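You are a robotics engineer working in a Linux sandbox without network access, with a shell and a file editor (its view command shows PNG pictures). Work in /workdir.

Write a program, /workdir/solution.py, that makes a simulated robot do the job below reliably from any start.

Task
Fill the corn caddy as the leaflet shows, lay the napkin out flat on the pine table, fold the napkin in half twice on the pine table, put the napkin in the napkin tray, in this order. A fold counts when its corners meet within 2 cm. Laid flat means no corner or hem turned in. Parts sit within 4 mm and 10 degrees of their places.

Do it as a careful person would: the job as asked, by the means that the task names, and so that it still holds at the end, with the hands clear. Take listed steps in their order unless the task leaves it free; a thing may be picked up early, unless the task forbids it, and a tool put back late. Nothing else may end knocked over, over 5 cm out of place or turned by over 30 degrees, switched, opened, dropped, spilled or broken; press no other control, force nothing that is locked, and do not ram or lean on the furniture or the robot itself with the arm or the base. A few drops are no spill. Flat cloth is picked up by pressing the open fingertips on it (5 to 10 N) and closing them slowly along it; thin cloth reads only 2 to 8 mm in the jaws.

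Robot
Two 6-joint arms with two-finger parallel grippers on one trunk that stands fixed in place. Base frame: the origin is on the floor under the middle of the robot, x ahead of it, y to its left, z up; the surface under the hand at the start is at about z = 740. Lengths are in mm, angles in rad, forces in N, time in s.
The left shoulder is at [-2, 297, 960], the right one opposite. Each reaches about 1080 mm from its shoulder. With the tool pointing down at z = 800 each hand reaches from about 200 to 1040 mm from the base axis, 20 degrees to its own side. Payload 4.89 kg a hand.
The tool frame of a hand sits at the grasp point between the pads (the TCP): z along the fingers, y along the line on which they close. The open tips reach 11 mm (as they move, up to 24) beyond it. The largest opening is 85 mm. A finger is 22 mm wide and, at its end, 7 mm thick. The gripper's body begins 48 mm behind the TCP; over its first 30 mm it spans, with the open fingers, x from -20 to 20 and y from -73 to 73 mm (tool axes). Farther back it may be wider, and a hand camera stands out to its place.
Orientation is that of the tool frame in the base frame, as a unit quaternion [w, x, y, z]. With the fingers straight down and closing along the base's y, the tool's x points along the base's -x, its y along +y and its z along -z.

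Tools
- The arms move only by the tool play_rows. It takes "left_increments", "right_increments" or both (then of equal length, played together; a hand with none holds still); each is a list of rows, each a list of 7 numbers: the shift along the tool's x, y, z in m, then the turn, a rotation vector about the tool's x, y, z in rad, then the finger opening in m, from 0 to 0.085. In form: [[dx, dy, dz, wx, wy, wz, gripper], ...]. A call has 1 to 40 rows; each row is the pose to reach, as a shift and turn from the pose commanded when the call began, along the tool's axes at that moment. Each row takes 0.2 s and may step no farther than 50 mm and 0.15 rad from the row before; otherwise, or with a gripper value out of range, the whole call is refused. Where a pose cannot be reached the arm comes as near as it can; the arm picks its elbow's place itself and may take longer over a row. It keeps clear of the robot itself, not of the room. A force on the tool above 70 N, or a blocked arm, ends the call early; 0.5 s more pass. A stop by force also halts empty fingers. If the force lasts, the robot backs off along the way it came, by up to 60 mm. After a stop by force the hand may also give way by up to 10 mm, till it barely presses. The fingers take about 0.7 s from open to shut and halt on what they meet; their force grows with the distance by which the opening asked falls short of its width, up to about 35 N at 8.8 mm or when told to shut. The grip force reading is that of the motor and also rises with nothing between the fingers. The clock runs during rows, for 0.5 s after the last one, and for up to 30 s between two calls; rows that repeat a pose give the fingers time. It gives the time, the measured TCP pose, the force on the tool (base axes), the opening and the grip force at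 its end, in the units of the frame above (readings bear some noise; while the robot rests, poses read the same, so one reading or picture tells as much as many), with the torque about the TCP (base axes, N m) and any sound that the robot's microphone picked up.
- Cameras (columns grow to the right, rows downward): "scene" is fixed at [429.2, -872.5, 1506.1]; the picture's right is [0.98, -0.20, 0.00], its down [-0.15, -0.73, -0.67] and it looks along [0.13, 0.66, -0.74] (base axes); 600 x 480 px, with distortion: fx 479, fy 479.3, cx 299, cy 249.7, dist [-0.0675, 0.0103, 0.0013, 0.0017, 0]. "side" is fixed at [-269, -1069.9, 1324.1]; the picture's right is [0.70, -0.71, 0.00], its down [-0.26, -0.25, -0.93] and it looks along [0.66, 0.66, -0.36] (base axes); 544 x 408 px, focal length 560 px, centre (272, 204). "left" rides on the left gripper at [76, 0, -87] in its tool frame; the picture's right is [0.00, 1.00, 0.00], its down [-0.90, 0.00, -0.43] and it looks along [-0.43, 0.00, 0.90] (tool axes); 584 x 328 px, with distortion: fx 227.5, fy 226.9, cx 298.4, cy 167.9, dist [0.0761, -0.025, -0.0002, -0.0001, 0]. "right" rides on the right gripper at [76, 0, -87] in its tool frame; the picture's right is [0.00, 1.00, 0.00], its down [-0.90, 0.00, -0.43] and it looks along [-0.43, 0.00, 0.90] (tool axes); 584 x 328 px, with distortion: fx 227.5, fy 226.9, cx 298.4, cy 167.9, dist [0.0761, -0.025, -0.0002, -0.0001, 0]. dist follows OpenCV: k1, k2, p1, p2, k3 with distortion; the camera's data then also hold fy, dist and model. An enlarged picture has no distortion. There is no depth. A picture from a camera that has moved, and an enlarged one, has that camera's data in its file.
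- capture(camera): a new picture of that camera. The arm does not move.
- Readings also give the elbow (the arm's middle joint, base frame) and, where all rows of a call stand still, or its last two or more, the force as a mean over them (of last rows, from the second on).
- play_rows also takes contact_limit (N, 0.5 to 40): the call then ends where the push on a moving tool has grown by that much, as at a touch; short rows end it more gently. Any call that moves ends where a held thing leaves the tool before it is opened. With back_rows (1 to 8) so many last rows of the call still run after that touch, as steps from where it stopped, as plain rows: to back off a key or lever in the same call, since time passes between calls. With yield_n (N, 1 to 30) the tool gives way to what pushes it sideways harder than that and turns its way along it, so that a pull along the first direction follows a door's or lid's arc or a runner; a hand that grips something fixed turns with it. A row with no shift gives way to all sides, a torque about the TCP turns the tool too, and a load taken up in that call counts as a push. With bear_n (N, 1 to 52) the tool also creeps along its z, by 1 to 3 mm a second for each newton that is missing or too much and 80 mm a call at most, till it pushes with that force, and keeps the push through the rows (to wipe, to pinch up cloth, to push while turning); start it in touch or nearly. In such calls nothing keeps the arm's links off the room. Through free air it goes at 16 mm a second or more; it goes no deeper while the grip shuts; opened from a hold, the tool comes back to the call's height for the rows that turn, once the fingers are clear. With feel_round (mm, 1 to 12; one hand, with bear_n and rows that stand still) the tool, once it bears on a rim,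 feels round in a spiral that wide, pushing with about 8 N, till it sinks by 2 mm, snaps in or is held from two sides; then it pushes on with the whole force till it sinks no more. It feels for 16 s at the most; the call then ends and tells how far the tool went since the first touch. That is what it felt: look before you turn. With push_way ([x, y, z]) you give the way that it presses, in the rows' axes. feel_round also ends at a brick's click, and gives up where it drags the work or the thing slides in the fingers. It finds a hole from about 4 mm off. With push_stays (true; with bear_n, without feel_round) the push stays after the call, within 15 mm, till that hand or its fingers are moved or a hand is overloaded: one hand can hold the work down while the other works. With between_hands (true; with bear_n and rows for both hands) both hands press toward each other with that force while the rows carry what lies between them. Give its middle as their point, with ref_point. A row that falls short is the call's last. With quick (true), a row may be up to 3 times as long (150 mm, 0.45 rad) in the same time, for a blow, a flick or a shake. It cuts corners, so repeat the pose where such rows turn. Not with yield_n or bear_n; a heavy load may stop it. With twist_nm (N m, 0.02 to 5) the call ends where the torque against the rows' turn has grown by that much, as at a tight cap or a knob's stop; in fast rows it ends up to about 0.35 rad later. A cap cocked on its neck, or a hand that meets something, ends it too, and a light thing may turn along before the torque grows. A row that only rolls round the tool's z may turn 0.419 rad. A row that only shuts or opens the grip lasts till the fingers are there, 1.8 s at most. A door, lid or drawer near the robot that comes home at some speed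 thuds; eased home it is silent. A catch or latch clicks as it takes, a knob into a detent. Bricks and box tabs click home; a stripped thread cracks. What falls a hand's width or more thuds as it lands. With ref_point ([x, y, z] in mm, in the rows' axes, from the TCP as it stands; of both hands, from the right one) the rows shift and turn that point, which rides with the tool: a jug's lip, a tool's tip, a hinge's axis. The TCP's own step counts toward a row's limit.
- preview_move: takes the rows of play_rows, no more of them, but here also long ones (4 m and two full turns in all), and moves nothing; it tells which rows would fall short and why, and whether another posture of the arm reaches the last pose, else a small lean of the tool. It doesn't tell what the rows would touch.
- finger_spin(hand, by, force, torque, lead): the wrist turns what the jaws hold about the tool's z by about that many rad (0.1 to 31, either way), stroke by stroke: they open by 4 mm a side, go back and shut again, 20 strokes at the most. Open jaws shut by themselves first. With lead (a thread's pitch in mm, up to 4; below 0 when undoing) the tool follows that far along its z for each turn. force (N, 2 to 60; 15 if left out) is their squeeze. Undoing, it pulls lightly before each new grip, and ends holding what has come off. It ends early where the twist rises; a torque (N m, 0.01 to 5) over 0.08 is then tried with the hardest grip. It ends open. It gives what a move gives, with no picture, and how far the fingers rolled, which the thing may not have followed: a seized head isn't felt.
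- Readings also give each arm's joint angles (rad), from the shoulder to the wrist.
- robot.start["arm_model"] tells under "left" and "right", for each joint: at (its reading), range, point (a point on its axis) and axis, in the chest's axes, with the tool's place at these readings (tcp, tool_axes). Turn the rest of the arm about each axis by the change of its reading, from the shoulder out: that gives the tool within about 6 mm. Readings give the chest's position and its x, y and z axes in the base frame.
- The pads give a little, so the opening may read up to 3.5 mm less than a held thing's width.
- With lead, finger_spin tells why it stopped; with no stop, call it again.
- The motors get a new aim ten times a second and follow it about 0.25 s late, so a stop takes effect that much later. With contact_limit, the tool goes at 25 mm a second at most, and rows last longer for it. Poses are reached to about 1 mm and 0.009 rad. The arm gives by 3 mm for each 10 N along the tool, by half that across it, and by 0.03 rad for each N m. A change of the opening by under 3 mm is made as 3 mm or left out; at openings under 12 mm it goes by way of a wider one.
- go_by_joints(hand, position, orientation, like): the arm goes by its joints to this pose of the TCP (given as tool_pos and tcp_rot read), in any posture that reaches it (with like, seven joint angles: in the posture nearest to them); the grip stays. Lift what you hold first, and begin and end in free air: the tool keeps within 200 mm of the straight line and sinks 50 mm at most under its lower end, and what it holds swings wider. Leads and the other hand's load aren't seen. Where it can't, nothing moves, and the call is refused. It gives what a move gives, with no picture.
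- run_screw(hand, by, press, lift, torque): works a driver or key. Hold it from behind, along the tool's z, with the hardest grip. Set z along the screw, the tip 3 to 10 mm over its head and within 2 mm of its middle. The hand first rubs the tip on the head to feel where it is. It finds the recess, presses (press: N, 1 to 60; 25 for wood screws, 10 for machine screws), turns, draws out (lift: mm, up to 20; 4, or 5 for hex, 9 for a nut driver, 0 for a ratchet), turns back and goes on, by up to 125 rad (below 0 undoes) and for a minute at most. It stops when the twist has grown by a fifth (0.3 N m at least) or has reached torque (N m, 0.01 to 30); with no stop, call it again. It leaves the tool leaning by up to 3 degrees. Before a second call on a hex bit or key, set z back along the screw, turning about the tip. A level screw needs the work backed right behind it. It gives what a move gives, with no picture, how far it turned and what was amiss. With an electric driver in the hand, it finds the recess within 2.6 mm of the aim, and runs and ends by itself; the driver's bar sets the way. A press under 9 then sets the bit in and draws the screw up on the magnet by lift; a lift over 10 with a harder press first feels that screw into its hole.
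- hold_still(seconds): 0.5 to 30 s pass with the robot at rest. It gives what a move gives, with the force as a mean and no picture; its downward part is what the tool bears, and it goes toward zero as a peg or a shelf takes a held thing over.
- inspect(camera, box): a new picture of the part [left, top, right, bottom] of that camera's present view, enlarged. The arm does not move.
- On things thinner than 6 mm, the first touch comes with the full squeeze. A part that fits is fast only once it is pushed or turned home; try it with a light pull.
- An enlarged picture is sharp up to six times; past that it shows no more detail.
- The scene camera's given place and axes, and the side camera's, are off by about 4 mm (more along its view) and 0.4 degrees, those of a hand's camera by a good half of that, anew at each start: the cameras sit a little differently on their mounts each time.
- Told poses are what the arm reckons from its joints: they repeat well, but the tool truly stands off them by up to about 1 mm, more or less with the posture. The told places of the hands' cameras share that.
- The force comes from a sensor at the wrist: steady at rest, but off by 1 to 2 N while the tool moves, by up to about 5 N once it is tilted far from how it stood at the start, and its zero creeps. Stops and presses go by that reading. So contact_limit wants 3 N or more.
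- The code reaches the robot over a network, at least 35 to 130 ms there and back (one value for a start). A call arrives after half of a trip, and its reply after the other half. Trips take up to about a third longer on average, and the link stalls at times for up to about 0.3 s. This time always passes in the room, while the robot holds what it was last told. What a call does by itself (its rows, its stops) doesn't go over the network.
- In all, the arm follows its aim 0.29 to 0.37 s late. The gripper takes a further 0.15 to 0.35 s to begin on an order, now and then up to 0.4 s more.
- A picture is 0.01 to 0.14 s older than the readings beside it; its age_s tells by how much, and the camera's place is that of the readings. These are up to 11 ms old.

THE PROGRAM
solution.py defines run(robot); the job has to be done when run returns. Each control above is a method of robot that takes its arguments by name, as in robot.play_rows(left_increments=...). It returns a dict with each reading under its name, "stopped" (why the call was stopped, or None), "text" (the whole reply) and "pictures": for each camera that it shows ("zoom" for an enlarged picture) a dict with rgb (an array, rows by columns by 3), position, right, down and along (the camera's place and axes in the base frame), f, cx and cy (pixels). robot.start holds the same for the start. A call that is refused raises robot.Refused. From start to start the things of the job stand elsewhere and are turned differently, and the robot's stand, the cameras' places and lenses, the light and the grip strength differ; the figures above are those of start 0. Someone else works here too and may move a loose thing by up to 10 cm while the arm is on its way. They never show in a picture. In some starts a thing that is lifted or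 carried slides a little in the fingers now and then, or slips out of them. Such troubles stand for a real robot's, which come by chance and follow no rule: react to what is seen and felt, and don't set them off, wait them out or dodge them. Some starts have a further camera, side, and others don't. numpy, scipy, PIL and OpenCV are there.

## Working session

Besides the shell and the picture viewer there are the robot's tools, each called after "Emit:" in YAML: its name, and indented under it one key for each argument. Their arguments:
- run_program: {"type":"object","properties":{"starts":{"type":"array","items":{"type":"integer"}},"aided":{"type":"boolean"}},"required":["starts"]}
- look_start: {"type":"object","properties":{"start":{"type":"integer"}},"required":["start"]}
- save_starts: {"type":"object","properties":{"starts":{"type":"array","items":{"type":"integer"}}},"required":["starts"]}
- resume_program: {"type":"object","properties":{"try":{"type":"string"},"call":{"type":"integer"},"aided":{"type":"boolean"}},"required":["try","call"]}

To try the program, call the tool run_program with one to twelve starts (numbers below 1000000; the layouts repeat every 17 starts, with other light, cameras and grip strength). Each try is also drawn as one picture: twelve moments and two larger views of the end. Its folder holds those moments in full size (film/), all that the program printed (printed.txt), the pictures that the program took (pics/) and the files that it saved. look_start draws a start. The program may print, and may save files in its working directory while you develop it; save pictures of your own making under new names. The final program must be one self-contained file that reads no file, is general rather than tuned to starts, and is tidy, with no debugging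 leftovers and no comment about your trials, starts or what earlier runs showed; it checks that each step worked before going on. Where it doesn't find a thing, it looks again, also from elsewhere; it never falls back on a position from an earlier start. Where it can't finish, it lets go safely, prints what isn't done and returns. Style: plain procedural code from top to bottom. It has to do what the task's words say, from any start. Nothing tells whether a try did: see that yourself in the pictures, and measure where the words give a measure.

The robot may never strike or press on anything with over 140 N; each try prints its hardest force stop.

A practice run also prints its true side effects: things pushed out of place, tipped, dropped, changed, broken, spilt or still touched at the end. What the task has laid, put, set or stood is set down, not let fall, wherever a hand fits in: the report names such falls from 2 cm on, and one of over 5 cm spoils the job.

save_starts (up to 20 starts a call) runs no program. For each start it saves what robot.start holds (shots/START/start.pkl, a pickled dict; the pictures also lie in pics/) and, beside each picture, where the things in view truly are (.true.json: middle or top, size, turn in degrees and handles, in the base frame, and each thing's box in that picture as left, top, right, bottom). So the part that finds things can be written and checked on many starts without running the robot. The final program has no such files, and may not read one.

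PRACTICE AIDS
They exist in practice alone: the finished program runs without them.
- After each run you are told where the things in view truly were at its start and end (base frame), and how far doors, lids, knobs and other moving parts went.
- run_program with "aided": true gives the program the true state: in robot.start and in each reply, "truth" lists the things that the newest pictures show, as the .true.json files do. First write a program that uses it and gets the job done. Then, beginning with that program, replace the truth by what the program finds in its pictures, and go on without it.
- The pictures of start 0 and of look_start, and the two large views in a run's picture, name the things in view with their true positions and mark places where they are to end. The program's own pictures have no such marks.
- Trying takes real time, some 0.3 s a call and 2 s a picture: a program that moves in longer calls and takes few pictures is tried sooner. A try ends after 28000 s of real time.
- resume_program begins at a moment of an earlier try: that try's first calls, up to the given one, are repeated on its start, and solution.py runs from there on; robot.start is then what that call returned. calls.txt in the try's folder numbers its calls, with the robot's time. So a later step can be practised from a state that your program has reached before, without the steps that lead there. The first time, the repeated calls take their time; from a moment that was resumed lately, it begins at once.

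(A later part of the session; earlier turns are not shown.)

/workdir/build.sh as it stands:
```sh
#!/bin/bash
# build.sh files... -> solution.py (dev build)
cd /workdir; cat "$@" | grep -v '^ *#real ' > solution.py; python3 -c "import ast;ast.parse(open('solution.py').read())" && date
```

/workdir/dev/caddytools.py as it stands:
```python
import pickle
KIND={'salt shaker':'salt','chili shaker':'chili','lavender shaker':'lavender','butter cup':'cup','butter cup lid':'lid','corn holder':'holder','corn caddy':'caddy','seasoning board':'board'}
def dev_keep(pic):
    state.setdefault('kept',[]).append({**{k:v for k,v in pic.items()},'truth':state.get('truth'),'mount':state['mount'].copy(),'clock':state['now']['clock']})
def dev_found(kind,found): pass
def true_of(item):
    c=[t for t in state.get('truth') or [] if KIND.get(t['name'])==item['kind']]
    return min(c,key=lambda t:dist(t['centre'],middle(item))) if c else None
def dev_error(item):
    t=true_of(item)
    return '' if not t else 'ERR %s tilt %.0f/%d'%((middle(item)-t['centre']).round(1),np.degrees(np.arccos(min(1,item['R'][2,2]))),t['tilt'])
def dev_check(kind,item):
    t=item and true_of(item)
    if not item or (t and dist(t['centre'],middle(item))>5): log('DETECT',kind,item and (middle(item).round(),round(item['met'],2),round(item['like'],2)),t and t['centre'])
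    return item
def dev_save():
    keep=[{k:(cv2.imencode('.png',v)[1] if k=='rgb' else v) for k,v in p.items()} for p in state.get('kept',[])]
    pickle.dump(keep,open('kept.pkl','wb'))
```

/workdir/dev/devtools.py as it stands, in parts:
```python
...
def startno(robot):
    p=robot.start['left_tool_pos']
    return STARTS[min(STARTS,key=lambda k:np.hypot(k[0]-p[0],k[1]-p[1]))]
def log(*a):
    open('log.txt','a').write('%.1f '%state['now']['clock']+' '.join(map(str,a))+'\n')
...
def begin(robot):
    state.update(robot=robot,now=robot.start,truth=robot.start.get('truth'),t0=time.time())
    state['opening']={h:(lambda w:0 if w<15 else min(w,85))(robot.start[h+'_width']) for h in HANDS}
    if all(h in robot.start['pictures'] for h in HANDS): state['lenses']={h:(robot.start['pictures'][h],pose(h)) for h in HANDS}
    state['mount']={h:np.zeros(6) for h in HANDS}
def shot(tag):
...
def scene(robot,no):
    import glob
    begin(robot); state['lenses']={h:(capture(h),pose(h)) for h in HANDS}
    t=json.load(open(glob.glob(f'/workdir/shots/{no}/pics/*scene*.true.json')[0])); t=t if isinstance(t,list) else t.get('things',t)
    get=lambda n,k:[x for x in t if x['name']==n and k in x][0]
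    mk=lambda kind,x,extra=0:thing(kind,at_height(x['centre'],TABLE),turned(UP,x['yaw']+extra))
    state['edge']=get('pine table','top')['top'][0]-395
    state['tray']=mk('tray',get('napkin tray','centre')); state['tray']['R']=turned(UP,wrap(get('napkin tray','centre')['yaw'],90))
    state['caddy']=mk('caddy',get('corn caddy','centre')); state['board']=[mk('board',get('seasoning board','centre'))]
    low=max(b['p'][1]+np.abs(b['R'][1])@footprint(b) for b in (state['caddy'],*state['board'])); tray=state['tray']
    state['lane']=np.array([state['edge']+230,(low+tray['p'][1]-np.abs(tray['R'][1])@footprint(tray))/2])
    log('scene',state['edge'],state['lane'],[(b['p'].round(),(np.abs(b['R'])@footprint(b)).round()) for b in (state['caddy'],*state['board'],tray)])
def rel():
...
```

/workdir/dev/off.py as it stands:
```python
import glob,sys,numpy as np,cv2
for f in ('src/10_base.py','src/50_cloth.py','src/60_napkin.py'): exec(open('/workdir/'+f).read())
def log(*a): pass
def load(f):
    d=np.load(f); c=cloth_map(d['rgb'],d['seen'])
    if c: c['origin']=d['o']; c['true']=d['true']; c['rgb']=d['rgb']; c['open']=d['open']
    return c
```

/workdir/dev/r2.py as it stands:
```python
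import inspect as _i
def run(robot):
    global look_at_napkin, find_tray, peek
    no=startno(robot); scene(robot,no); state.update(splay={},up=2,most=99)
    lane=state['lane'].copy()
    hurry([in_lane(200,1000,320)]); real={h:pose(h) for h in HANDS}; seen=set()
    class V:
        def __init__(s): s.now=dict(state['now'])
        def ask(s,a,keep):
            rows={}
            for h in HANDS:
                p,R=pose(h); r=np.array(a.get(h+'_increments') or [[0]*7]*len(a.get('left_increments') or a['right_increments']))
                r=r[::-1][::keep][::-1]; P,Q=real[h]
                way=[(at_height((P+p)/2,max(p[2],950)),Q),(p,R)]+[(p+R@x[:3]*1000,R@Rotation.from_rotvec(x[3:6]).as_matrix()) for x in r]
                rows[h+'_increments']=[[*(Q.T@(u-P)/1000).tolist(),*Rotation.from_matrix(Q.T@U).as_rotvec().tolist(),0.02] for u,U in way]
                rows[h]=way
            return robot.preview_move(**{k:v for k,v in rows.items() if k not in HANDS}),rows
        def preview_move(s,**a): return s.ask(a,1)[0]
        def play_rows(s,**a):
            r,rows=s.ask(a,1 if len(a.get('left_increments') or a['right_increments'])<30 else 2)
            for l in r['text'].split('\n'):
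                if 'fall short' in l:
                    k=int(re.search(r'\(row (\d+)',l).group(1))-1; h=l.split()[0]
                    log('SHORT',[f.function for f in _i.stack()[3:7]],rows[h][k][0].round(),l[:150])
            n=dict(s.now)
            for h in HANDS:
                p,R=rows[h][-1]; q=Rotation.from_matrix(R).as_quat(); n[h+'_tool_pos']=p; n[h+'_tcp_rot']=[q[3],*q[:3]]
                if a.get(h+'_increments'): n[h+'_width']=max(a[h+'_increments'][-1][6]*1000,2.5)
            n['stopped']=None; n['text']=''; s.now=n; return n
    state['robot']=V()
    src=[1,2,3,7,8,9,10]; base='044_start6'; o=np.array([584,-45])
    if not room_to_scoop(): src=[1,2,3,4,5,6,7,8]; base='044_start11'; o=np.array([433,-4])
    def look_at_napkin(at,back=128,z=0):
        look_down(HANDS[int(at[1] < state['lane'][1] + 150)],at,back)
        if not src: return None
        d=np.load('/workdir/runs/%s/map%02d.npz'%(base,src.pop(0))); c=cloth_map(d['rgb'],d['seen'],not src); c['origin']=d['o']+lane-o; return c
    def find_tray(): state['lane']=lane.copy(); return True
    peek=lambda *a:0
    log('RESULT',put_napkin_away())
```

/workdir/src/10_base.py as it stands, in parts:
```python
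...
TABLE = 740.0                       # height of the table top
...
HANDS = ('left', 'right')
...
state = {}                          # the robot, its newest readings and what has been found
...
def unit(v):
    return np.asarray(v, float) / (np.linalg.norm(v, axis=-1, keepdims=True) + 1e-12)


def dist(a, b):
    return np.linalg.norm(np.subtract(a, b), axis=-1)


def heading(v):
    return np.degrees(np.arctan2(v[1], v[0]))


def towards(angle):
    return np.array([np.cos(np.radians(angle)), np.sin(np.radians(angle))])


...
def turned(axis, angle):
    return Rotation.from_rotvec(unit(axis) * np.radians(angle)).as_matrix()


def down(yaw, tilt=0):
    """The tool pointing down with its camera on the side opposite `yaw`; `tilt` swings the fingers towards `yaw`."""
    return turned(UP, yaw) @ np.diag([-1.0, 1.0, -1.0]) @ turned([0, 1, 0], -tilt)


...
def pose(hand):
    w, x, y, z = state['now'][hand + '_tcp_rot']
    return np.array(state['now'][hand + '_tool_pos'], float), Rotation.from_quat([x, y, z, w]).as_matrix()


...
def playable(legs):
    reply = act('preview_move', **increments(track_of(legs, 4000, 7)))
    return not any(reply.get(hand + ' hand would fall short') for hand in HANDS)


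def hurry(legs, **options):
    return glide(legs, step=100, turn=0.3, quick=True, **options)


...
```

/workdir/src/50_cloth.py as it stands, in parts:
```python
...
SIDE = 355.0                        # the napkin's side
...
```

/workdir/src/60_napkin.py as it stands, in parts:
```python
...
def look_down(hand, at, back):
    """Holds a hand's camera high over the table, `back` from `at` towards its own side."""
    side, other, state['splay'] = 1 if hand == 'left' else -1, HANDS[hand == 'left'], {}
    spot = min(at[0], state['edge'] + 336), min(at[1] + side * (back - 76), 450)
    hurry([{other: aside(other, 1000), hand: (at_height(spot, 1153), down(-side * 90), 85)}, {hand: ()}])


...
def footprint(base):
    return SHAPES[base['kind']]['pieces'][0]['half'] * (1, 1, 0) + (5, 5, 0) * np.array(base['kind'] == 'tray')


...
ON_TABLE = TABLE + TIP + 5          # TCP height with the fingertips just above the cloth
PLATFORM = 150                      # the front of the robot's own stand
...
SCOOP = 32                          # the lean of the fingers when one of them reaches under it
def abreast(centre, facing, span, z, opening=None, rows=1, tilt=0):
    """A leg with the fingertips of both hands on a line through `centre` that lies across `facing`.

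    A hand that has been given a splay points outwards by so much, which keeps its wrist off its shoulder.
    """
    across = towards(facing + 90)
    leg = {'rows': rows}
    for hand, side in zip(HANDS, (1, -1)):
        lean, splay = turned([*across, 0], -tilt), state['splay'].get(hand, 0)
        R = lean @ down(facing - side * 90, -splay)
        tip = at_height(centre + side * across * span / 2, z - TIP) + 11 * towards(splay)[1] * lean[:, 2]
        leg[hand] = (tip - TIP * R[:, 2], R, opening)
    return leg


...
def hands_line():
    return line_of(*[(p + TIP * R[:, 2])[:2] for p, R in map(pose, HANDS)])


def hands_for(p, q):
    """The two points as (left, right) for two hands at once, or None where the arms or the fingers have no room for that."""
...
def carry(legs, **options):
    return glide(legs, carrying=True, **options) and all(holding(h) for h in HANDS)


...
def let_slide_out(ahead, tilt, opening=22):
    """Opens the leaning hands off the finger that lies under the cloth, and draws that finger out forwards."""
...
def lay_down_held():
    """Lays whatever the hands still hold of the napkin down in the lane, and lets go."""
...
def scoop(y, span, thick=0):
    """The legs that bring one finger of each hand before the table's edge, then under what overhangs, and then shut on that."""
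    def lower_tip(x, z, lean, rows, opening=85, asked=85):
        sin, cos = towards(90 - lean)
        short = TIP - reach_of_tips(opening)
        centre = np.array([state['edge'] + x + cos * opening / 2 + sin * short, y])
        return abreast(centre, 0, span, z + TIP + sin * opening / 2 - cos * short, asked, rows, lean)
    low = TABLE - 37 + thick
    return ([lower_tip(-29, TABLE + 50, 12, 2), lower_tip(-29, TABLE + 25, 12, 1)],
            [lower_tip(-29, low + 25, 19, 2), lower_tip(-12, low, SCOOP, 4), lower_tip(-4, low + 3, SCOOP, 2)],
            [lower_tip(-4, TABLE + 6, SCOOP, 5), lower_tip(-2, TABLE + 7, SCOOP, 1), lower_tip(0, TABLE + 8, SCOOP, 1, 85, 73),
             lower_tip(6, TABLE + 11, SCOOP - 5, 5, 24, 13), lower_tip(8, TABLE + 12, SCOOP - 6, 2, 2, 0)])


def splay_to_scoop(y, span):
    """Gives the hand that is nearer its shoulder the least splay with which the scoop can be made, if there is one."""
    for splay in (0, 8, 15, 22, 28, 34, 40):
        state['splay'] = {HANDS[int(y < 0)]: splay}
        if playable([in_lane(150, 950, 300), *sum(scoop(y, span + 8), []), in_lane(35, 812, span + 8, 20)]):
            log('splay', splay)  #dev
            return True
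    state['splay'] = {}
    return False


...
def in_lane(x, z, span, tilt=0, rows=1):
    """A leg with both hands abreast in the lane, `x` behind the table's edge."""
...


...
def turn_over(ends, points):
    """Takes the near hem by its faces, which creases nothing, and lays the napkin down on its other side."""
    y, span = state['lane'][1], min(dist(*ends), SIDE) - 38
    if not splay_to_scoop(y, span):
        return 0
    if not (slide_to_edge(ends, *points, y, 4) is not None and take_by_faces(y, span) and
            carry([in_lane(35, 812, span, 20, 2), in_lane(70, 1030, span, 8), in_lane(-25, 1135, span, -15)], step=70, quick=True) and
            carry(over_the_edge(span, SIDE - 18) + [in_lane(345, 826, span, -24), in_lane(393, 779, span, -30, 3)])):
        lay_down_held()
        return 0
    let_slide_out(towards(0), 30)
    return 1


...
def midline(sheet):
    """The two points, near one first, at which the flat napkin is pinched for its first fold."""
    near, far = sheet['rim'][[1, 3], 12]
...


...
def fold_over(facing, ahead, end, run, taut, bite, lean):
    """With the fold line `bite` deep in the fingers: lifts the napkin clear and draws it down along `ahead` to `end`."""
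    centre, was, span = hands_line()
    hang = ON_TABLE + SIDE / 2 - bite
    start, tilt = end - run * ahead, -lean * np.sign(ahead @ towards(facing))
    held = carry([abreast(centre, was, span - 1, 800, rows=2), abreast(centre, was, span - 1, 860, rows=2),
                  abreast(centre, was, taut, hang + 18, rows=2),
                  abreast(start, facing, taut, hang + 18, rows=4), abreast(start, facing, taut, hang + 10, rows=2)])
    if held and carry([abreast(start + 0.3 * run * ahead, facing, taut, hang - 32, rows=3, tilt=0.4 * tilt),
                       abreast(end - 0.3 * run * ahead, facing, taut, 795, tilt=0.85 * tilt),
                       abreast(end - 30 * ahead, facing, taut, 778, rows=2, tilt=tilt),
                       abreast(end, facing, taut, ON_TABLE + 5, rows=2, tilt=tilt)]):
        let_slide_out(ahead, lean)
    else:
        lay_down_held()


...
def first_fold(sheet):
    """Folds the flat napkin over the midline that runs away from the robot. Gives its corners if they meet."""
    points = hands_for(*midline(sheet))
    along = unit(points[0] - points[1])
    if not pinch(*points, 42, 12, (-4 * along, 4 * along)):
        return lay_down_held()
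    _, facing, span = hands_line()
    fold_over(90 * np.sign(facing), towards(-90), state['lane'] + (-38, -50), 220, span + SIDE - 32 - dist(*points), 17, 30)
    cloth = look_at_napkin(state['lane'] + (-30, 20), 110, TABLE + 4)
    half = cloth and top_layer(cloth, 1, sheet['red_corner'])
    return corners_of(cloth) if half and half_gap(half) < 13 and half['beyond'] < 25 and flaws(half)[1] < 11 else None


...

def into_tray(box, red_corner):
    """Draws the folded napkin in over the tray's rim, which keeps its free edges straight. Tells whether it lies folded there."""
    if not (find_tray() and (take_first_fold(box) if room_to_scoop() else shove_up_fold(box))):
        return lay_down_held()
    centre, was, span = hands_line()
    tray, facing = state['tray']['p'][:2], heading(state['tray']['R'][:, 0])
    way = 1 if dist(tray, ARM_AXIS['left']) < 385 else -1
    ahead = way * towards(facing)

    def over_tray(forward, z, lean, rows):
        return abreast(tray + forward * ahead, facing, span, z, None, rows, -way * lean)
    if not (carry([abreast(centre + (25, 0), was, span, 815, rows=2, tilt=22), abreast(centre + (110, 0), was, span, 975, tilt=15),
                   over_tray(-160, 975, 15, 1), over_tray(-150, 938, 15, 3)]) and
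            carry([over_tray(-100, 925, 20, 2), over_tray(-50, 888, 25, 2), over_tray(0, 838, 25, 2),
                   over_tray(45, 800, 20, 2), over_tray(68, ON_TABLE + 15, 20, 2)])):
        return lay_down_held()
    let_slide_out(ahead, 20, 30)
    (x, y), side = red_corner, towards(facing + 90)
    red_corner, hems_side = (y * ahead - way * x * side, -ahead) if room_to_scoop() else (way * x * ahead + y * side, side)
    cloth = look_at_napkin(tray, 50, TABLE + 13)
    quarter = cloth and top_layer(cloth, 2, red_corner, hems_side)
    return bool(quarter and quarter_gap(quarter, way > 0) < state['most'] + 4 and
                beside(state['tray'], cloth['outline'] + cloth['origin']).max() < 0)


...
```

```bash
cd /workdir; for d in runs/048_start*; do echo == $d; grep -E "scene|SHORT|splay|TURN|TRAY|LOST" $d/log.txt | sed -E "s/would fall short//; s/the arm would meet//; s/\[.(glide|hurry).,//" | cut -c1-210; done
```

```text
== runs/048_start10
0.0 scene 253.0 [ 483.         -108.37989644] [(array([ 369., -424.,  740.]), array([ 72., 101.,   0.])), (array([ 542., -417.,  740.]), array([ 84., 122.,   0.])), (array([435., 234., 740.]), array([156., 156.
2.1 TURN False
2.1 SHORT ['carry', 'fold_over', 'first_fold', 'put_napkin_away'] [ 606. -140.  775.] right hand : row 11, 12, 13 (row 11: joint 6 at its end (1 is at the shoulder); short by 6.0 mm and 0.017 rad; another postu
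2.1 SHORT ['let_slide_out', 'fold_over', 'first_fold', 'put_napkin_away'] [ 606. -170.  771.] right hand : row 2, 3, 4, 5, 6, 7, 8, 9, 10, 11, 12 (row 2: joint 6 at its end (1 is at the shoulder); short by 8.0 
2.1 SHORT  'look_down', 'look_at_napkin', 'first_fold'] [ 606. -179.  871.] right hand : row 2 (row 2: joint 6 at its end (1 is at the shoulder); short by 6.0 mm and 0.087 rad; another posture of the arm reache
2.1 SHORT ['take_by_faces', 'fold_end_over', 'second_fold', 'put_napkin_away'] [251.  -7. 774.] left hand : row 16, 17 (row 16:  the robot's body; short by 5.0 mm and 0.017 rad; no clear posture reaches the las
2.1 SHORT ['take_by_faces', 'fold_end_over', 'second_fold', 'put_napkin_away'] [ 251. -154.  774.] right hand : row 16, 17 (row 16:  the robot's body; short by 4.0 mm and 0.017 rad; no clear posture reaches the
2.1 SHORT ['carry', 'fold_end_over', 'second_fold', 'put_napkin_away'] [251.  -7. 774.] left hand : row 2 (row 2:  the robot's body; short by 5.0 mm and 0.017 rad; another posture of the arm reaches the l
2.1 SHORT ['carry', 'fold_end_over', 'second_fold', 'put_napkin_away'] [ 251. -154.  774.] right hand : row 2 (row 2:  the robot's body; short by 5.0 mm and 0.017 rad; another posture of the arm reaches the 
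2.1 TRAY
2.1 SHORT ['take_by_faces', 'take_first_fold', 'into_tray', 'put_napkin_away'] [251.  -9. 774.] left hand : row 16, 17 (row 16:  the robot's body; short by 5.0 mm and 0.017 rad; no clear posture reaches the las
2.1 SHORT ['take_by_faces', 'take_first_fold', 'into_tray', 'put_napkin_away'] [ 251. -143.  774.] right hand : row 16, 17 (row 16:  the robot's body; short by 4.0 mm and 0.017 rad; no clear posture reaches the
2.1 SHORT ['carry', 'into_tray', 'put_napkin_away', 'run'] [251.  -9. 774.] left hand : row 2 (row 2:  the robot's body; short by 5.0 mm and 0.017 rad; another posture of the arm reaches the l
2.1 SHORT ['carry', 'into_tray', 'put_napkin_away', 'run'] [ 251. -143.  774.] right hand : row 2 (row 2:  the robot's body; short by 5.0 mm and 0.017 rad; no clear posture reaches the last pose 
2.1 SHORT ['carry', 'into_tray', 'put_napkin_away', 'run'] [352. 276. 791.] left hand : row 11, 12 (row 11:  the robot's body; short by 10.0 mm and 0.0 rad; no clear posture reaches the last p
2.1 SHORT ['let_slide_out', 'into_tray', 'put_napkin_away', 'run'] [341. 273. 783.] left hand : row 2, 3, 4, 5, 6, 7, 8, 9, 10 (row 2:  the robot's body; short by 14.0 mm and 0.035 rad; another postur
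== runs/048_start11
== runs/048_start13
0.0 scene 253.0 [483.        -78.1261078] [(array([ 356., -407.,  740.]), array([ 80., 107.,   0.])), (array([ 527., -409.,  740.]), array([ 74., 116.,   0.])), (array([436., 259., 740.]), array([122., 122.,   
2.1 TURN False
2.1 SHORT ['carry', 'fold_over', 'first_fold', 'put_napkin_away'] [ 606. -140.  771.] right hand : row 13 (row 13: joint 6 at its end (1 is at the shoulder); short by 8.0 mm and 0.017 rad; another posture of th
2.1 SHORT ['let_slide_out', 'fold_over', 'first_fold', 'put_napkin_away'] [ 606. -143.  779.] right hand : row 8, 9, 10, 11, 12 (row 8: joint 6 at its end (1 is at the shoulder); short by 8.0 mm and 0.017 rad; 
2.1 SHORT ['take_by_faces', 'fold_end_over', 'second_fold', 'put_napkin_away'] [251.  23. 774.] left hand : row 16, 17 (row 16:  the robot's body; short by 4.0 mm and 0.0 rad; no clear posture reaches the last 
2.1 SHORT ['take_by_faces', 'fold_end_over', 'second_fold', 'put_napkin_away'] [ 251. -123.  774.] right hand : row 16, 17 (row 16:  the robot's body; short by 3.0 mm and 0.0 rad; no clear posture reaches the l
2.1 SHORT ['carry', 'fold_end_over', 'second_fold', 'put_napkin_away'] [251.  23. 774.] left hand : row 2 (row 2:  the robot's body; short by 4.0 mm and 0.0 rad; another posture of the arm reaches the las
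2.1 SHORT ['carry', 'fold_end_over', 'second_fold', 'put_napkin_away'] [ 251. -123.  774.] right hand : row 2 (row 2:  the robot's body; short by 4.0 mm and 0.0 rad; another posture of the arm reaches the la
2.1 TRAY
2.1 SHORT ['take_by_faces', 'take_first_fold', 'into_tray', 'put_napkin_away'] [251.  22. 774.] left hand : row 16, 17 (row 16:  the robot's body; short by 4.0 mm and 0.017 rad; no clear posture reaches the las
2.1 SHORT ['take_by_faces', 'take_first_fold', 'into_tray', 'put_napkin_away'] [ 251. -112.  774.] right hand : row 16, 17 (row 16:  the robot's body; short by 3.0 mm and 0.0 rad; no clear posture reaches the l
2.1 SHORT ['carry', 'into_tray', 'put_napkin_away', 'run'] [251.  22. 774.] left hand : row 2 (row 2:  the robot's body; short by 5.0 mm and 0.017 rad; another posture of the arm reaches the l
2.1 SHORT ['carry', 'into_tray', 'put_napkin_away', 'run'] [ 251. -112.  774.] right hand : row 2 (row 2:  the robot's body; short by 4.0 mm and 0.0 rad; no clear posture reaches the last pose fr
2.1 SHORT ['carry', 'into_tray', 'put_napkin_away', 'run'] [404. 326. 817.] left hand : row 9, 10, 11, 12 (row 9:  the robot's body; short by 6.0 mm and 0.017 rad; another posture of the arm r
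2.1 SHORT ['let_slide_out', 'into_tray', 'put_napkin_away', 'run'] [360. 326. 783.] left hand : row 2, 3, 4, 5, 6, 7, 8, 9, 10, 11, 12 (row 2:  the robot's body; short by 40.0 mm and 0.052 rad; anothe
== runs/048_start14
0.0 scene 253.0 [483.          18.00990357] [(array([ 348., -305.,  740.]), array([ 78., 106.,   0.])), (array([ 551., -317.,  740.]), array([ 76., 117.,   0.])), (array([388., 362., 740.]), array([127., 127., 
3.0 TURN False
3.0 SHORT ['take_by_faces', 'fold_end_over', 'second_fold', 'put_napkin_away'] [251. 120. 774.] left hand : row 16, 17 (row 16:  the robot's body; short by 4.0 mm and 0.0 rad; no clear posture reaches the last 
3.0 SHORT ['take_by_faces', 'fold_end_over', 'second_fold', 'put_napkin_away'] [251. -27. 774.] right hand : row 16, 17 (row 16:  the robot's body; short by 4.0 mm and 0.0 rad; no clear posture reaches the last
3.0 SHORT ['carry', 'fold_end_over', 'second_fold', 'put_napkin_away'] [251. 120. 774.] left hand : row 2 (row 2:  the robot's body; short by 4.0 mm and 0.0 rad; another posture of the arm reaches the las
3.0 SHORT ['carry', 'fold_end_over', 'second_fold', 'put_napkin_away'] [251. -27. 774.] right hand : row 2 (row 2:  the robot's body; short by 4.0 mm and 0.0 rad; another posture of the arm reaches the la
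3.0 TRAY
3.0 SHORT ['take_by_faces', 'take_first_fold', 'into_tray', 'put_napkin_away'] [251. 118. 774.] left hand : row 16, 17 (row 16:  the robot's body; short by 4.0 mm and 0.0 rad; no clear posture reaches the last 
3.0 SHORT ['take_by_faces', 'take_first_fold', 'into_tray', 'put_napkin_away'] [251. -16. 774.] right hand : row 16, 17 (row 16:  the robot's body; short by 4.0 mm and 0.0 rad; no clear posture reaches the last
3.0 SHORT ['carry', 'into_tray', 'put_napkin_away', 'run'] [251. 118. 774.] left hand : row 2, 17, 18 (row 2:  the robot's body; short by 4.0 mm and 0.0 rad; another posture of the arm reaches
3.0 SHORT ['carry', 'into_tray', 'put_napkin_away', 'run'] [251. -16. 774.] right hand : row 2, 17, 18 (row 2:  the robot's body; short by 4.0 mm and 0.0 rad; no clear posture reaches the last
3.0 SHORT ['carry', 'into_tray', 'put_napkin_away', 'run'] [242. 424. 937.] left hand : row 2 (row 2:  the other arm; short by 12.0 mm and 0.017 rad; another posture of the arm reaches the las
3.0 SHORT ['carry', 'into_tray', 'put_napkin_away', 'run'] [247. 290. 937.] right hand : row 2 (row 2:  the other arm; short by 25.0 mm and 0.035 rad; no clear posture reaches the last pose fr
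== runs/048_start16
0.0 scene 303.0 [533.         -91.62513519] [(array([ 394., -413.,  740.]), array([ 77., 105.,   0.])), (array([ 593., -417.,  740.]), array([ 76., 117.,   0.])), (array([442., 249., 740.]), array([133., 133., 
2.0 TURN False
2.0 splay 8
2.0 TURN False
2.0 splay 15
2.0 SHORT ['carry', 'fold_over', 'first_fold', 'put_napkin_away'] [ 656. -139.  773.] right hand : row 12, 13 (row 12: joint 6 at its end (1 is at the shoulder); short by 9.0 mm and 0.017 rad; another posture o
2.0 SHORT ['let_slide_out', 'fold_over', 'first_fold', 'put_napkin_away'] [ 656. -154.  771.] right hand : row 2, 3, 7, 8, 9, 10, 11, 12 (row 2: joint 6 at its end (1 is at the shoulder); short by 5.0 mm and 0.
2.0 SHORT  'look_down', 'look_at_napkin', 'first_fold'] [ 656. -162.  871.] right hand : row 2 (row 2: joint 6 at its end (1 is at the shoulder); short by 3.0 mm and 0.07 rad; another posture of the arm reaches
2.0 TRAY
2.0 SHORT ['carry', 'into_tray', 'put_napkin_away', 'run'] [383. 311. 799.] left hand : row 10, 11, 12 (row 10:  the robot's body; short by 18.0 mm and 0.035 rad; another posture of the arm re
2.0 SHORT ['let_slide_out', 'into_tray', 'put_napkin_away', 'run'] [360. 309. 783.] left hand : row 2, 3, 4, 5, 6, 7, 8, 9, 10, 11 (row 2:  the robot's body; short by 29.0 mm and 0.052 rad; another po
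== runs/048_start5
0.0 scene 403.0 [633.           2.25167066] [(array([ 491., -309.,  740.]), array([ 73., 102.,   0.])), (array([ 693., -320.,  740.]), array([ 73., 115.,   0.])), (array([577., 358., 740.]), array([148., 148., 
2.4 TURN False
2.4 splay 0
2.4 SHORT ['carry', 'turn_over', 'lay_flat', 'put_napkin_away'] [808. 109. 776.] left hand : row 20 (row 20: joint 3 at its end (1 is at the shoulder); short by 11.0 mm and 0.017 rad; no clear posture reaches t
2.4 SHORT ['carry', 'turn_over', 'lay_flat', 'put_napkin_away'] [ 808. -105.  776.] right hand : row 20 (row 20: joint 3 at its end (1 is at the shoulder); short by 13.0 mm and 0.017 rad; no clear posture reach
2.4 SHORT ['let_slide_out', 'turn_over', 'lay_flat', 'put_napkin_away'] [808. 109. 776.] left hand : row 2, 3, 7, 8, 9, 10, 11, 12 (row 2: joint 3 at its end (1 is at the shoulder); short by 10.0 mm and 0.035 r
2.4 SHORT ['let_slide_out', 'turn_over', 'lay_flat', 'put_napkin_away'] [ 808. -105.  776.] right hand : row 2, 3, 4, 7, 8, 9, 10, 11, 12 (row 2: joint 3 at its end (1 is at the shoulder); short by 11.0 mm and 
2.4 SHORT  'look_down', 'look_at_napkin', 'find_napkin'] [816. 109. 876.] left hand : row 2 (row 2: joint 3 at its end (1 is at the shoulder); short by 21.0 mm and 0.087 rad; another posture of the arm reache
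2.4 SHORT  'look_down', 'look_at_napkin', 'find_napkin'] [ 816. -105.  876.] right hand : row 2, 3 (row 2: joint 3 at its end (1 is at the shoulder); short by 22.0 mm and 0.087 rad; another posture of the arm r
2.4 TURN False
2.4 splay 0
2.4 SHORT ['carry', 'turn_over', 'lay_flat', 'put_napkin_away'] [808. 130. 776.] left hand : row 20 (row 20: joint 3 at its end (1 is at the shoulder); short by 4.0 mm and 0.0 rad; no clear posture reaches the 
2.4 SHORT ['carry', 'turn_over', 'lay_flat', 'put_napkin_away'] [ 808. -126.  776.] right hand : row 20 (row 20: joint 3 at its end (1 is at the shoulder); short by 6.0 mm and 0.017 rad; no clear posture reache
2.4 SHORT ['let_slide_out', 'turn_over', 'lay_flat', 'put_napkin_away'] [808. 130. 776.] left hand : row 2, 8, 9, 10, 11, 12 (row 2: joint 3 at its end (1 is at the shoulder); short by 3.0 mm and 0.017 rad; no 
2.4 SHORT ['let_slide_out', 'turn_over', 'lay_flat', 'put_napkin_away'] [ 808. -126.  776.] right hand : row 2, 7, 8, 9, 10, 11, 12 (row 2: joint 3 at its end (1 is at the shoulder); short by 6.0 mm and 0.017 r
2.4 SHORT  'look_down', 'look_at_napkin', 'find_napkin'] [816. 130. 876.] left hand : row 2 (row 2: joint 3 at its end (1 is at the shoulder); short by 17.0 mm and 0.07 rad; another posture of the arm reaches
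2.4 SHORT  'look_down', 'look_at_napkin', 'find_napkin'] [ 816. -126.  876.] right hand : row 2 (row 2: joint 3 at its end (1 is at the shoulder); short by 18.0 mm and 0.07 rad; another posture of the arm reach
2.4 SHORT ['let_slide_out', 'fold_over', 'first_fold', 'put_napkin_away'] [756. -68. 780.] left hand : row 9, 10, 11, 12 (row 9: joint 3 at its end (1 is at the shoulder); short by 6.0 mm and 0.0 rad; no clear 
2.4 SHORT  'look_down', 'look_at_napkin', 'first_fold'] [756. -68. 871.] left hand : row 2 (row 2: joint 3 at its end (1 is at the shoulder); short by 23.0 mm and 0.244 rad; another posture of the arm reache
2.4 TRAY
2.4 SHORT ['carry', 'into_tray', 'put_napkin_away', 'run'] [720. 294. 974.] right hand : row 18, 19, 20, 21, 22 (row 18: joint 3 at its end (1 is at the shoulder); short by 28.0 mm and 0.017 rad; no clear postu
2.4 SHORT ['carry', 'into_tray', 'put_napkin_away', 'run'] [733. 328. 937.] right hand : row 2, 3 (row 2: joint 3 at its end (1 is at the shoulder); short by 75.0 mm and 0.087 rad; another posture of the arm re
== runs/048_start7
0.0 scene 403.0 [633.        -52.9950286] [(array([ 497., -351.,  740.]), array([ 78., 106.,   0.])), (array([ 693., -370.,  740.]), array([ 73., 115.,   0.])), (array([552., 272., 740.]), array([133., 133.,   
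3.0 TURN False
3.0 splay 0
3.0 SHORT ['carry', 'turn_over', 'lay_flat', 'put_napkin_away'] [791.  54. 792.] left hand : row 19, 20 (row 19: joint 3 at its end (1 is at the shoulder); short by 9.0 mm and 0.017 rad; no clear posture reache
3.0 SHORT ['let_slide_out', 'turn_over', 'lay_flat', 'put_napkin_away'] [808.  54. 776.] left hand : row 2, 3, 4, 5, 6, 7, 8, 9, 10, 11, 12 (row 2: joint 3 at its end (1 is at the shoulder); short by 30.0 mm an
3.0 SHORT ['let_slide_out', 'turn_over', 'lay_flat', 'put_napkin_away'] [ 816. -160.  785.] right hand : row 9, 10, 11, 12 (row 9: joint 3 at its end (1 is at the shoulder); short by 5.0 mm and 0.0 rad; no clea
3.0 SHORT  'look_down', 'look_at_napkin', 'find_napkin'] [816.  54. 876.] left hand : row 2, 3 (row 2: joint 3 at its end (1 is at the shoulder); short by 34.0 mm and 0.14 rad; another posture of the arm reac
3.0 SHORT  'look_down', 'look_at_napkin', 'find_napkin'] [ 816. -160.  876.] right hand : row 2 (row 2: joint 3 at its end (1 is at the shoulder); short by 12.0 mm and 0.052 rad; another posture of the arm reac
3.0 TURN False
3.0 splay 0
3.0 SHORT ['carry', 'turn_over', 'lay_flat', 'put_napkin_away'] [808.  75. 776.] left hand : row 20 (row 20: joint 3 at its end (1 is at the shoulder); short by 24.0 mm and 0.035 rad; no clear posture reaches t
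3.0 SHORT ['let_slide_out', 'turn_over', 'lay_flat', 'put_napkin_away'] [808.  75. 776.] left hand : row 2, 3, 4, 5, 6, 7, 8, 9, 10, 11, 12 (row 2: joint 3 at its end (1 is at the shoulder); short by 21.0 mm an
3.0 SHORT ['let_slide_out', 'turn_over', 'lay_flat', 'put_napkin_away'] [ 816. -181.  846.] right hand : row 11, 12 (row 11: joint 3 at its end (1 is at the shoulder); short by 31.0 mm and 0.0 rad; no clear pos
3.0 SHORT  'look_down', 'look_at_napkin', 'find_napkin'] [816.  75. 876.] left hand : row 2 (row 2: joint 3 at its end (1 is at the shoulder); short by 29.0 mm and 0.122 rad; another posture of the arm reache
3.0 SHORT  'look_down', 'look_at_napkin', 'find_napkin'] [ 816. -181.  876.] right hand : row 2 (row 2: joint 3 at its end (1 is at the shoulder); short by 8.0 mm and 0.035 rad; another posture of the arm reach
3.0 TRAY
== runs/048_start9
0.0 scene 303.0 [533.         -48.31320389] [(array([ 401., -364.,  740.]), array([ 77., 105.,   0.])), (array([ 593., -370.,  740.]), array([ 73., 115.,   0.])), (array([477., 319., 740.]), array([161., 161., 
2.4 TURN False
2.4 splay 0
2.4 TURN False
2.4 splay 8
2.4 TRAY
2.4 SHORT ['carry', 'into_tray', 'put_napkin_away', 'run'] [391. 355. 791.] left hand : row 11, 12 (row 11:  the robot's body; short by 8.0 mm and 0.0 rad; no clear posture reaches the last po
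2.4 SHORT ['let_slide_out', 'into_tray', 'put_napkin_away', 'run'] [381. 351. 783.] left hand : row 2, 3, 4, 5, 6, 7, 8, 9, 10 (row 2:  the robot's body; short by 18.0 mm and 0.052 rad; another postur
grep: runs/048_start11/log.txt: No such file or directory
```

```bash
cd /workdir; python3 - <<'E'
s=open('src/60_napkin.py').read()
def rep(a,b,n=1):
    global s
    assert s.count(a)>=1,a
    s=s.replace(a,b)
rep("lower_tip(6, TABLE + 11, SCOOP - 5, 5, 24, 13), lower_tip(8, TABLE + 12, SCOOP - 6, 2, 2, 0)])","lower_tip(6, TABLE + 11, SCOOP, 5, 24, 13), lower_tip(7, TABLE + 12, SCOOP, 2, 2, 0)])")
rep("centre = np.array([state['edge'] + x + cos * opening / 2 + sin * short, y])","centre = np.array([max(state['edge'] + x + cos * opening / 2 + sin * short, PLATFORM + 121), y])")
rep("""    A hand that has been given a splay points outwards by so much, which keeps its wrist off its shoulder.
""","""    The cameras are on the outside. Till the next look a hand may have been given a splay, which points it outwards
    and keeps its wrist off its shoulder, or half a turn, which keeps its last joint off its stop.
""")
rep("""        lean, splay = turned([*across, 0], -tilt), state['splay'].get(hand, 0)
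        R = lean @ down(facing - side * 90, -splay)
""","""        lean, (spin, splay) = turned([*across, 0], -tilt), state['bearing'].get(hand, (0, 0))
        R = lean @ down(facing - side * 90 + spin, -splay)
""")
rep("state['splay'] = {HANDS[int(y < 0)]: splay}","state['bearing'] = {HANDS[int(y < 0)]: (0, splay)}")
rep("state['splay']","state['bearing']")
rep("""    y, span = state['lane'][1], min(dist(*ends), SIDE) - 38
""","""    y, span, end = state['lane'][1], min(dist(*ends), SIDE) - 38, min(388, 762 - state['edge'])
""")
rep("[in_lane(345, 826, span, -24), in_lane(393, 779, span, -30, 3)]","[in_lane(end - 48, 826, span, -24), in_lane(end, 779, span, -30, 3)]")
rep("""    points = hands_for(*midline(sheet))
    along = unit(points[0] - points[1])
""","""    far_hand = HANDS[int(state['lane'][1] < 70)]
    points, state['bearing'] = midline(sheet)[::1 if far_hand == 'right' else -1], {far_hand: (180, 0)}
    along = unit(points[0] - points[1])
""")
old=s[s.index("    centre, was, span = hands_line()\n    tray, facing"):s.index("    let_slide_out(ahead, 20, 30)")]
rep(old,'''    centre, was, span = hands_line()
    tray, facing = state['tray']['p'][:2], heading(state['tray']['R'][:, 0])
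    lift = [abreast(centre + (25, 0), was, span, 815, rows=2, tilt=22), abreast(centre + (110, 0), was, span, 975, tilt=15)]
    options = [(way, tray_path(way, back, span)) for back in (150, 125, 85) for way in (-1, 1)]
    way, path = next((option for option in options if playable(lift + option[1])), options[0])
    log('way', way, [o[1] is path for o in options].index(True))  #dev
    ahead = way * towards(facing)
    if not (carry(lift + path[:2]) and carry(path[2:-1])):
        return lay_down_held()
''')
rep('''def into_tray(box, red_corner):
    """Draws the folded napkin in over the tray's rim, which keeps its free edges straight. Tells whether it lies folded there."""
''','''def tray_path(way, back, span):
    """The legs that draw the hanging napkin into the tray, `way` along it from `back` behind its middle, and then rise from it."""
    tray, facing = state['tray']['p'][:2], heading(state['tray']['R'][:, 0])
    return [abreast(tray + forward * way * towards(facing), facing, span, z, None, rows, -way * lean) for forward, z, lean, rows in
            ((-back - 5, 975, 15, 1), (-back, 938, 15, 3), (-back * 0.67 - 5, 920, 20, 2), (-50, 888, 25, 2), (0, 838, 25, 2),
             (45, 800, 20, 2), (68, ON_TABLE + 15, 20, 2), (70, ON_TABLE + 110, 20, 1))]


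def into_tray(box, red_corner):
    """Draws the folded napkin in over the tray's rim, which keeps its free edges straight. Tells whether it lies folded there."""
''')
open('src/60_napkin.py','w').write(s)
s=open('dev/devtools.py').read()
rep("state['mount']={h:np.zeros(6) for h in HANDS}","state['mount']={h:np.zeros(6) for h in HANDS}; state['bearing']={}")
rep("""    t=json.load(open(glob.glob(f'/workdir/shots/{no}/pics/*scene*.true.json')[0])); t=t if isinstance(t,list) else t.get('things',t)
""","""    layout(no)
def layout(no):
    import glob
    t=[json.load(open(f)) for k in (no,no+17,no+34) for f in glob.glob(f'/workdir/shots/{k}/pics/*.true.json')]; t=sum([x if isinstance(x,list) else x.get('things',x) for x in t],[])
""")
rep("    log('scene',state['edge'],state['lane'],[(b['p'].round(),(np.abs(b['R'])@footprint(b)).round()) for b in (state['caddy'],*state['board'],tray)])","    log('scene',no,state['edge'],state['lane'].round(),tray['p'][:2],round(heading(tray['R'][:,0])))")
open('dev/devtools.py','w').write(s)
s=open('dev/r2.py').read()
rep("""def run(robot):
    global look_at_napkin, find_tray, peek
    no=startno(robot); scene(robot,no); state.update(splay={},up=2,most=99)
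    lane=state['lane'].copy()
    hurry([in_lane(200,1000,320)]); real={h:pose(h) for h in HANDS}; seen=set()
""","""def run(robot):
    scene(robot,0); state.update(up=2,most=99); hurry([in_lane(160,1000,320)]); real={h:pose(h) for h in HANDS}; now=dict(state['now'])
    for no in range(17):
        state['now']=now
        try: layout(no)
        except IndexError: log('scene',no,'unknown'); continue
        one(robot,real)
def one(robot,real):
    global look_at_napkin, find_tray, peek
    lane=state['lane'].copy()
""")
rep("src=[1,2,3,7,8,9,10]","src=[3,7,8,9,10]")
rep("""                    log('SHORT',[f.function for f in _i.stack()[3:7]],rows[h][k][0].round(),l[:150])""","""                    if k>1: log('SHORT',[f.function for f in _i.stack()[3:7] if f.function not in ('glide','hurry','carry')][0],h,rows[h][k][0].round(),l[l.index('(row'):].split('; no')[0].split('; ano')[0])""")
open('dev/r2.py','w').write(s)
E
./build.sh src/*.py dev/devtools.py dev/caddytools.py dev/r2.py; python3 dev/names.py
```

```text
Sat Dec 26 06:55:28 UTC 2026
undefined glob 2093
undefined V 2157
unused ['optimize', 'on_plane', 'fill_caddy', 'startno', 'shot', 'scene_shot', 'corner_shots', 'resumed', 'tray_view', 'counter', 'rel', 'dev_save']
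```

Emit:
run_program:
  starts: [0]
  aided: true

```text
start 0: the program ran to its end; ended at 86 s after 754 calls; force stops 0; side effects: none; picture: runs/049_start0/film.png
truly, at the start (base frame, mm): corn caddy middle [457.0, -394.0, 756.0], turned -80.0 degrees; salt shaker middle [637.0, -401.0, 784.0], turned -165.0 degrees; chili shaker middle [744.0, -370.0, 772.0], turned 136.0 degrees; lavender shaker middle [703.0, -433.0, 784.0], turned -21.0 degrees; butter cup middle [595.0, -543.0, 760.0], turned -45.0 degrees; butter cup lid middle [684.0, -265.0, 764.0], turned 136.0 degrees; corn holder middle [783.0, -440.0, 749.0], turned 35.0 degrees; corn holder middle [624.0, -292.0, 761.0], turned 129.0 degrees; napkin middle [598.0, -34.0, 761.0], its own corners [[598.0, -128.0, 741.0], [509.0, -51.0, 741.0], [674.0, 66.0, 742.0], [656.0, -24.0, 777.0]], 22% lying open; pine table top [748.0, -240.0, 740.0], turned 90.0 degrees; napkin tray top [516.0, 309.0, 746.0], turned -96.0 degrees; seasoning board middle [643.0, -370.0, 758.0], turned -90.0 degrees; napkin tray middle [516.0, 309.0, 755.0], turned -96.0 degrees
truly, at the end (base frame, mm): corn caddy middle [457.0, -394.0, 756.0], turned -80.0 degrees; salt shaker middle [637.0, -401.0, 784.0], turned -165.0 degrees; chili shaker middle [744.0, -370.0, 772.0], turned 136.0 degrees; lavender shaker middle [703.0, -433.0, 784.0], turned -21.0 degrees; butter cup middle [595.0, -543.0, 760.0], turned -45.0 degrees; butter cup lid middle [684.0, -265.0, 764.0], turned 136.0 degrees; corn holder middle [783.0, -440.0, 749.0], turned 35.0 degrees; corn holder middle [624.0, -292.0, 761.0], turned 129.0 degrees; napkin middle [598.0, -34.0, 761.0], its own corners [[598.0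, -128.0, 741.0], [509.0, -51.0, 741.0], [674.0, 66.0, 742.0], [656.0, -24.0, 777.0]], 22% lying open; pine table top [748.0, -240.0, 740.0], turned 90.0 degrees; napkin tray top [516.0, 309.0, 746.0], turned -96.0 degrees; napkin tray middle [516.0, 309.0, 755.0], turned -96.0 degrees; seasoning board middle [643.0, -370.0, 758.0], turned -90.0 degrees
```

```bash
cd /workdir; grep -E "scene|SHORT|splay|way|LOST" runs/049_start0/log.txt | cut -d' ' -f2- | sed -E "s/the arm would meet//; s/\(1 is at the shoulder\)//; s/ and [0-9.]+ rad//" | tr '\n' '|' | sed 's/|scene/\nscene/g' | cut -c1-600
```

```text
scene 0 353.0 [583. -40.] [516. 309.] -6
scene 0 353.0 [583. -40.] [516. 309.] -6|splay 0|way -1 0
scene 1 403.0 [633.  -0.] [548. 330.] -8|splay 0|SHORT fold_over right [756. 170. 948.] (row 13: joint 3 at its end ; short by 36.0 mm|way -1 0
scene 2 353.0 [583. -92.] [514. 229.] -4|splay 8|SHORT let_slide_out left [761.  36. 846.] (row 11: joint 3 at its end ; short by 21.0 mm|way -1 0
scene 3 353.0 [583. -77.] [521. 263.] -2|splay 8|SHORT let_slide_out left [761.  52. 876.] (row 12: joint 3 at its end ; short by 11.0 mm|way -1 0
scene 4 403.0 [633.  -5.] [568. 337.] 10|splay 0|SHORT fold_over right [756. 165. 948.] (row 13: joint 3 at its end ; short by 32.0 mm|way -1 4
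scene 5 403.0 [633.   2.] [577. 358.] 14|splay 0|SHORT fold_over right [765. 138. 948.] (row 12: joint 3 at its end ; short by 8.0 mm|way -1 0|SHORT into_tray right [715. 293. 974.] (row 18: joint 3 at its end ; short by 23.0 mm
scene 6 353.0 [583. -45.] [507. 288.] 9|splay 0|way -1 0
scene 7 403.0 [633. -53.] [552. 272.] -5|splay 0|SHORT let_slide_out left [782.  75. 816.] (row 10: joint 3 at its end ; short by 11.0 mm|way -1 0
scene 8 353.0 [ 583. -110.] [535. 238.] 23|splay 8|SHORT let_slide_out left [761.  18. 785.] (row 9: joint 3 at its end ; short by 5.0 mm|way -1 0
scene 9 303.0 [533. -48.] [477. 319.] 23|splay 8|way -1 0|SHORT into_tray left [391. 355. 791.] (row 11:  the robot's body; short by 9.0 mm
scene 10 253.0 [ 483. -108.] [435. 234.] 19|SHORT take_by_faces left [258.  -7. 773.] (row 16:  the robot's body; short by 5.0 mm|SHORT take_by_faces right [ 258. -154.  773.] (row 16:  the robot's body; short by 5.0 mm|SHORT take_by_faces left [258.  -9. 773.] (row 16:  the robot's body; short by 5.0 mm|SHORT take_by_faces right [ 258. -143.  773.] (row 16:  the robot's body; short by 5.0 mm|way -1 0|SHORT into_tray left [352. 276. 791.] (row 11:  the robot's body; short by 10.0 mm
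scene 11 203.0 [433.  -6.] [349. 335.] 7|SHORT spread left [199. 153. 777.] (row 17:  the robot's body; short by 21.0 mm|SHORT spread right [ 199. -164.  777.] (row 17:  the robot's body; short by 19.0 mm|way 1 5
scene 12 353.0 [583. -88.] [537. 252.] 0|splay 8|SHORT let_slide_out left [761.  40. 846.] (row 11: joint 3 at its end ; short by 10.0 mm|way -1 0
scene 13 253.0 [483. -78.] [436. 259.] 0|SHORT take_by_faces left [258.  23. 773.] (row 16:  the robot's body; short by 5.0 mm|SHORT take_by_faces right [ 258. -123.  773.] (row 16:  the robot's body; short by 5.0 mm|SHORT take_by_faces left [258.  22. 773.] (row 16:  the robot's body; short by 5.0 mm|SHORT take_by_faces right [ 258. -112.  773.] (row 16:  the robot's body; short by 5.0 mm|way -1 0|SHORT into_tray left [404. 326. 817.] (row 9:  the robot's body; short by 8.0 mm
scene 14 253.0 [483.  18.] [388. 362.] 2|SHORT take_by_faces left [258. 120. 773.] (row 16:  the robot's body; short by 5.0 mm|SHORT take_by_faces right [258. -27. 773.] (row 16:  the robot's body; short by 5.0 mm|SHORT take_by_faces left [258. 118. 773.] (row 16:  the robot's body; short by 5.0 mm|SHORT take_by_faces right [258. -16. 773.] (row 16:  the robot's body; short by 5.0 mm|way -1 0|SHORT into_tray left [401. 429. 861.] (row 7:  the robot's body; short by 16.0 mm|SHORT into_tray right [337. 293. 799.] (row 10:  the other arm; short by 4.0 mm
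scene 15 353.0 [583. -59.] [529. 294.] -16|splay 0|way -1 0
scene 16 303.0 [533. -92.] [442. 249.] 5|splay 15|way 1 1|
```

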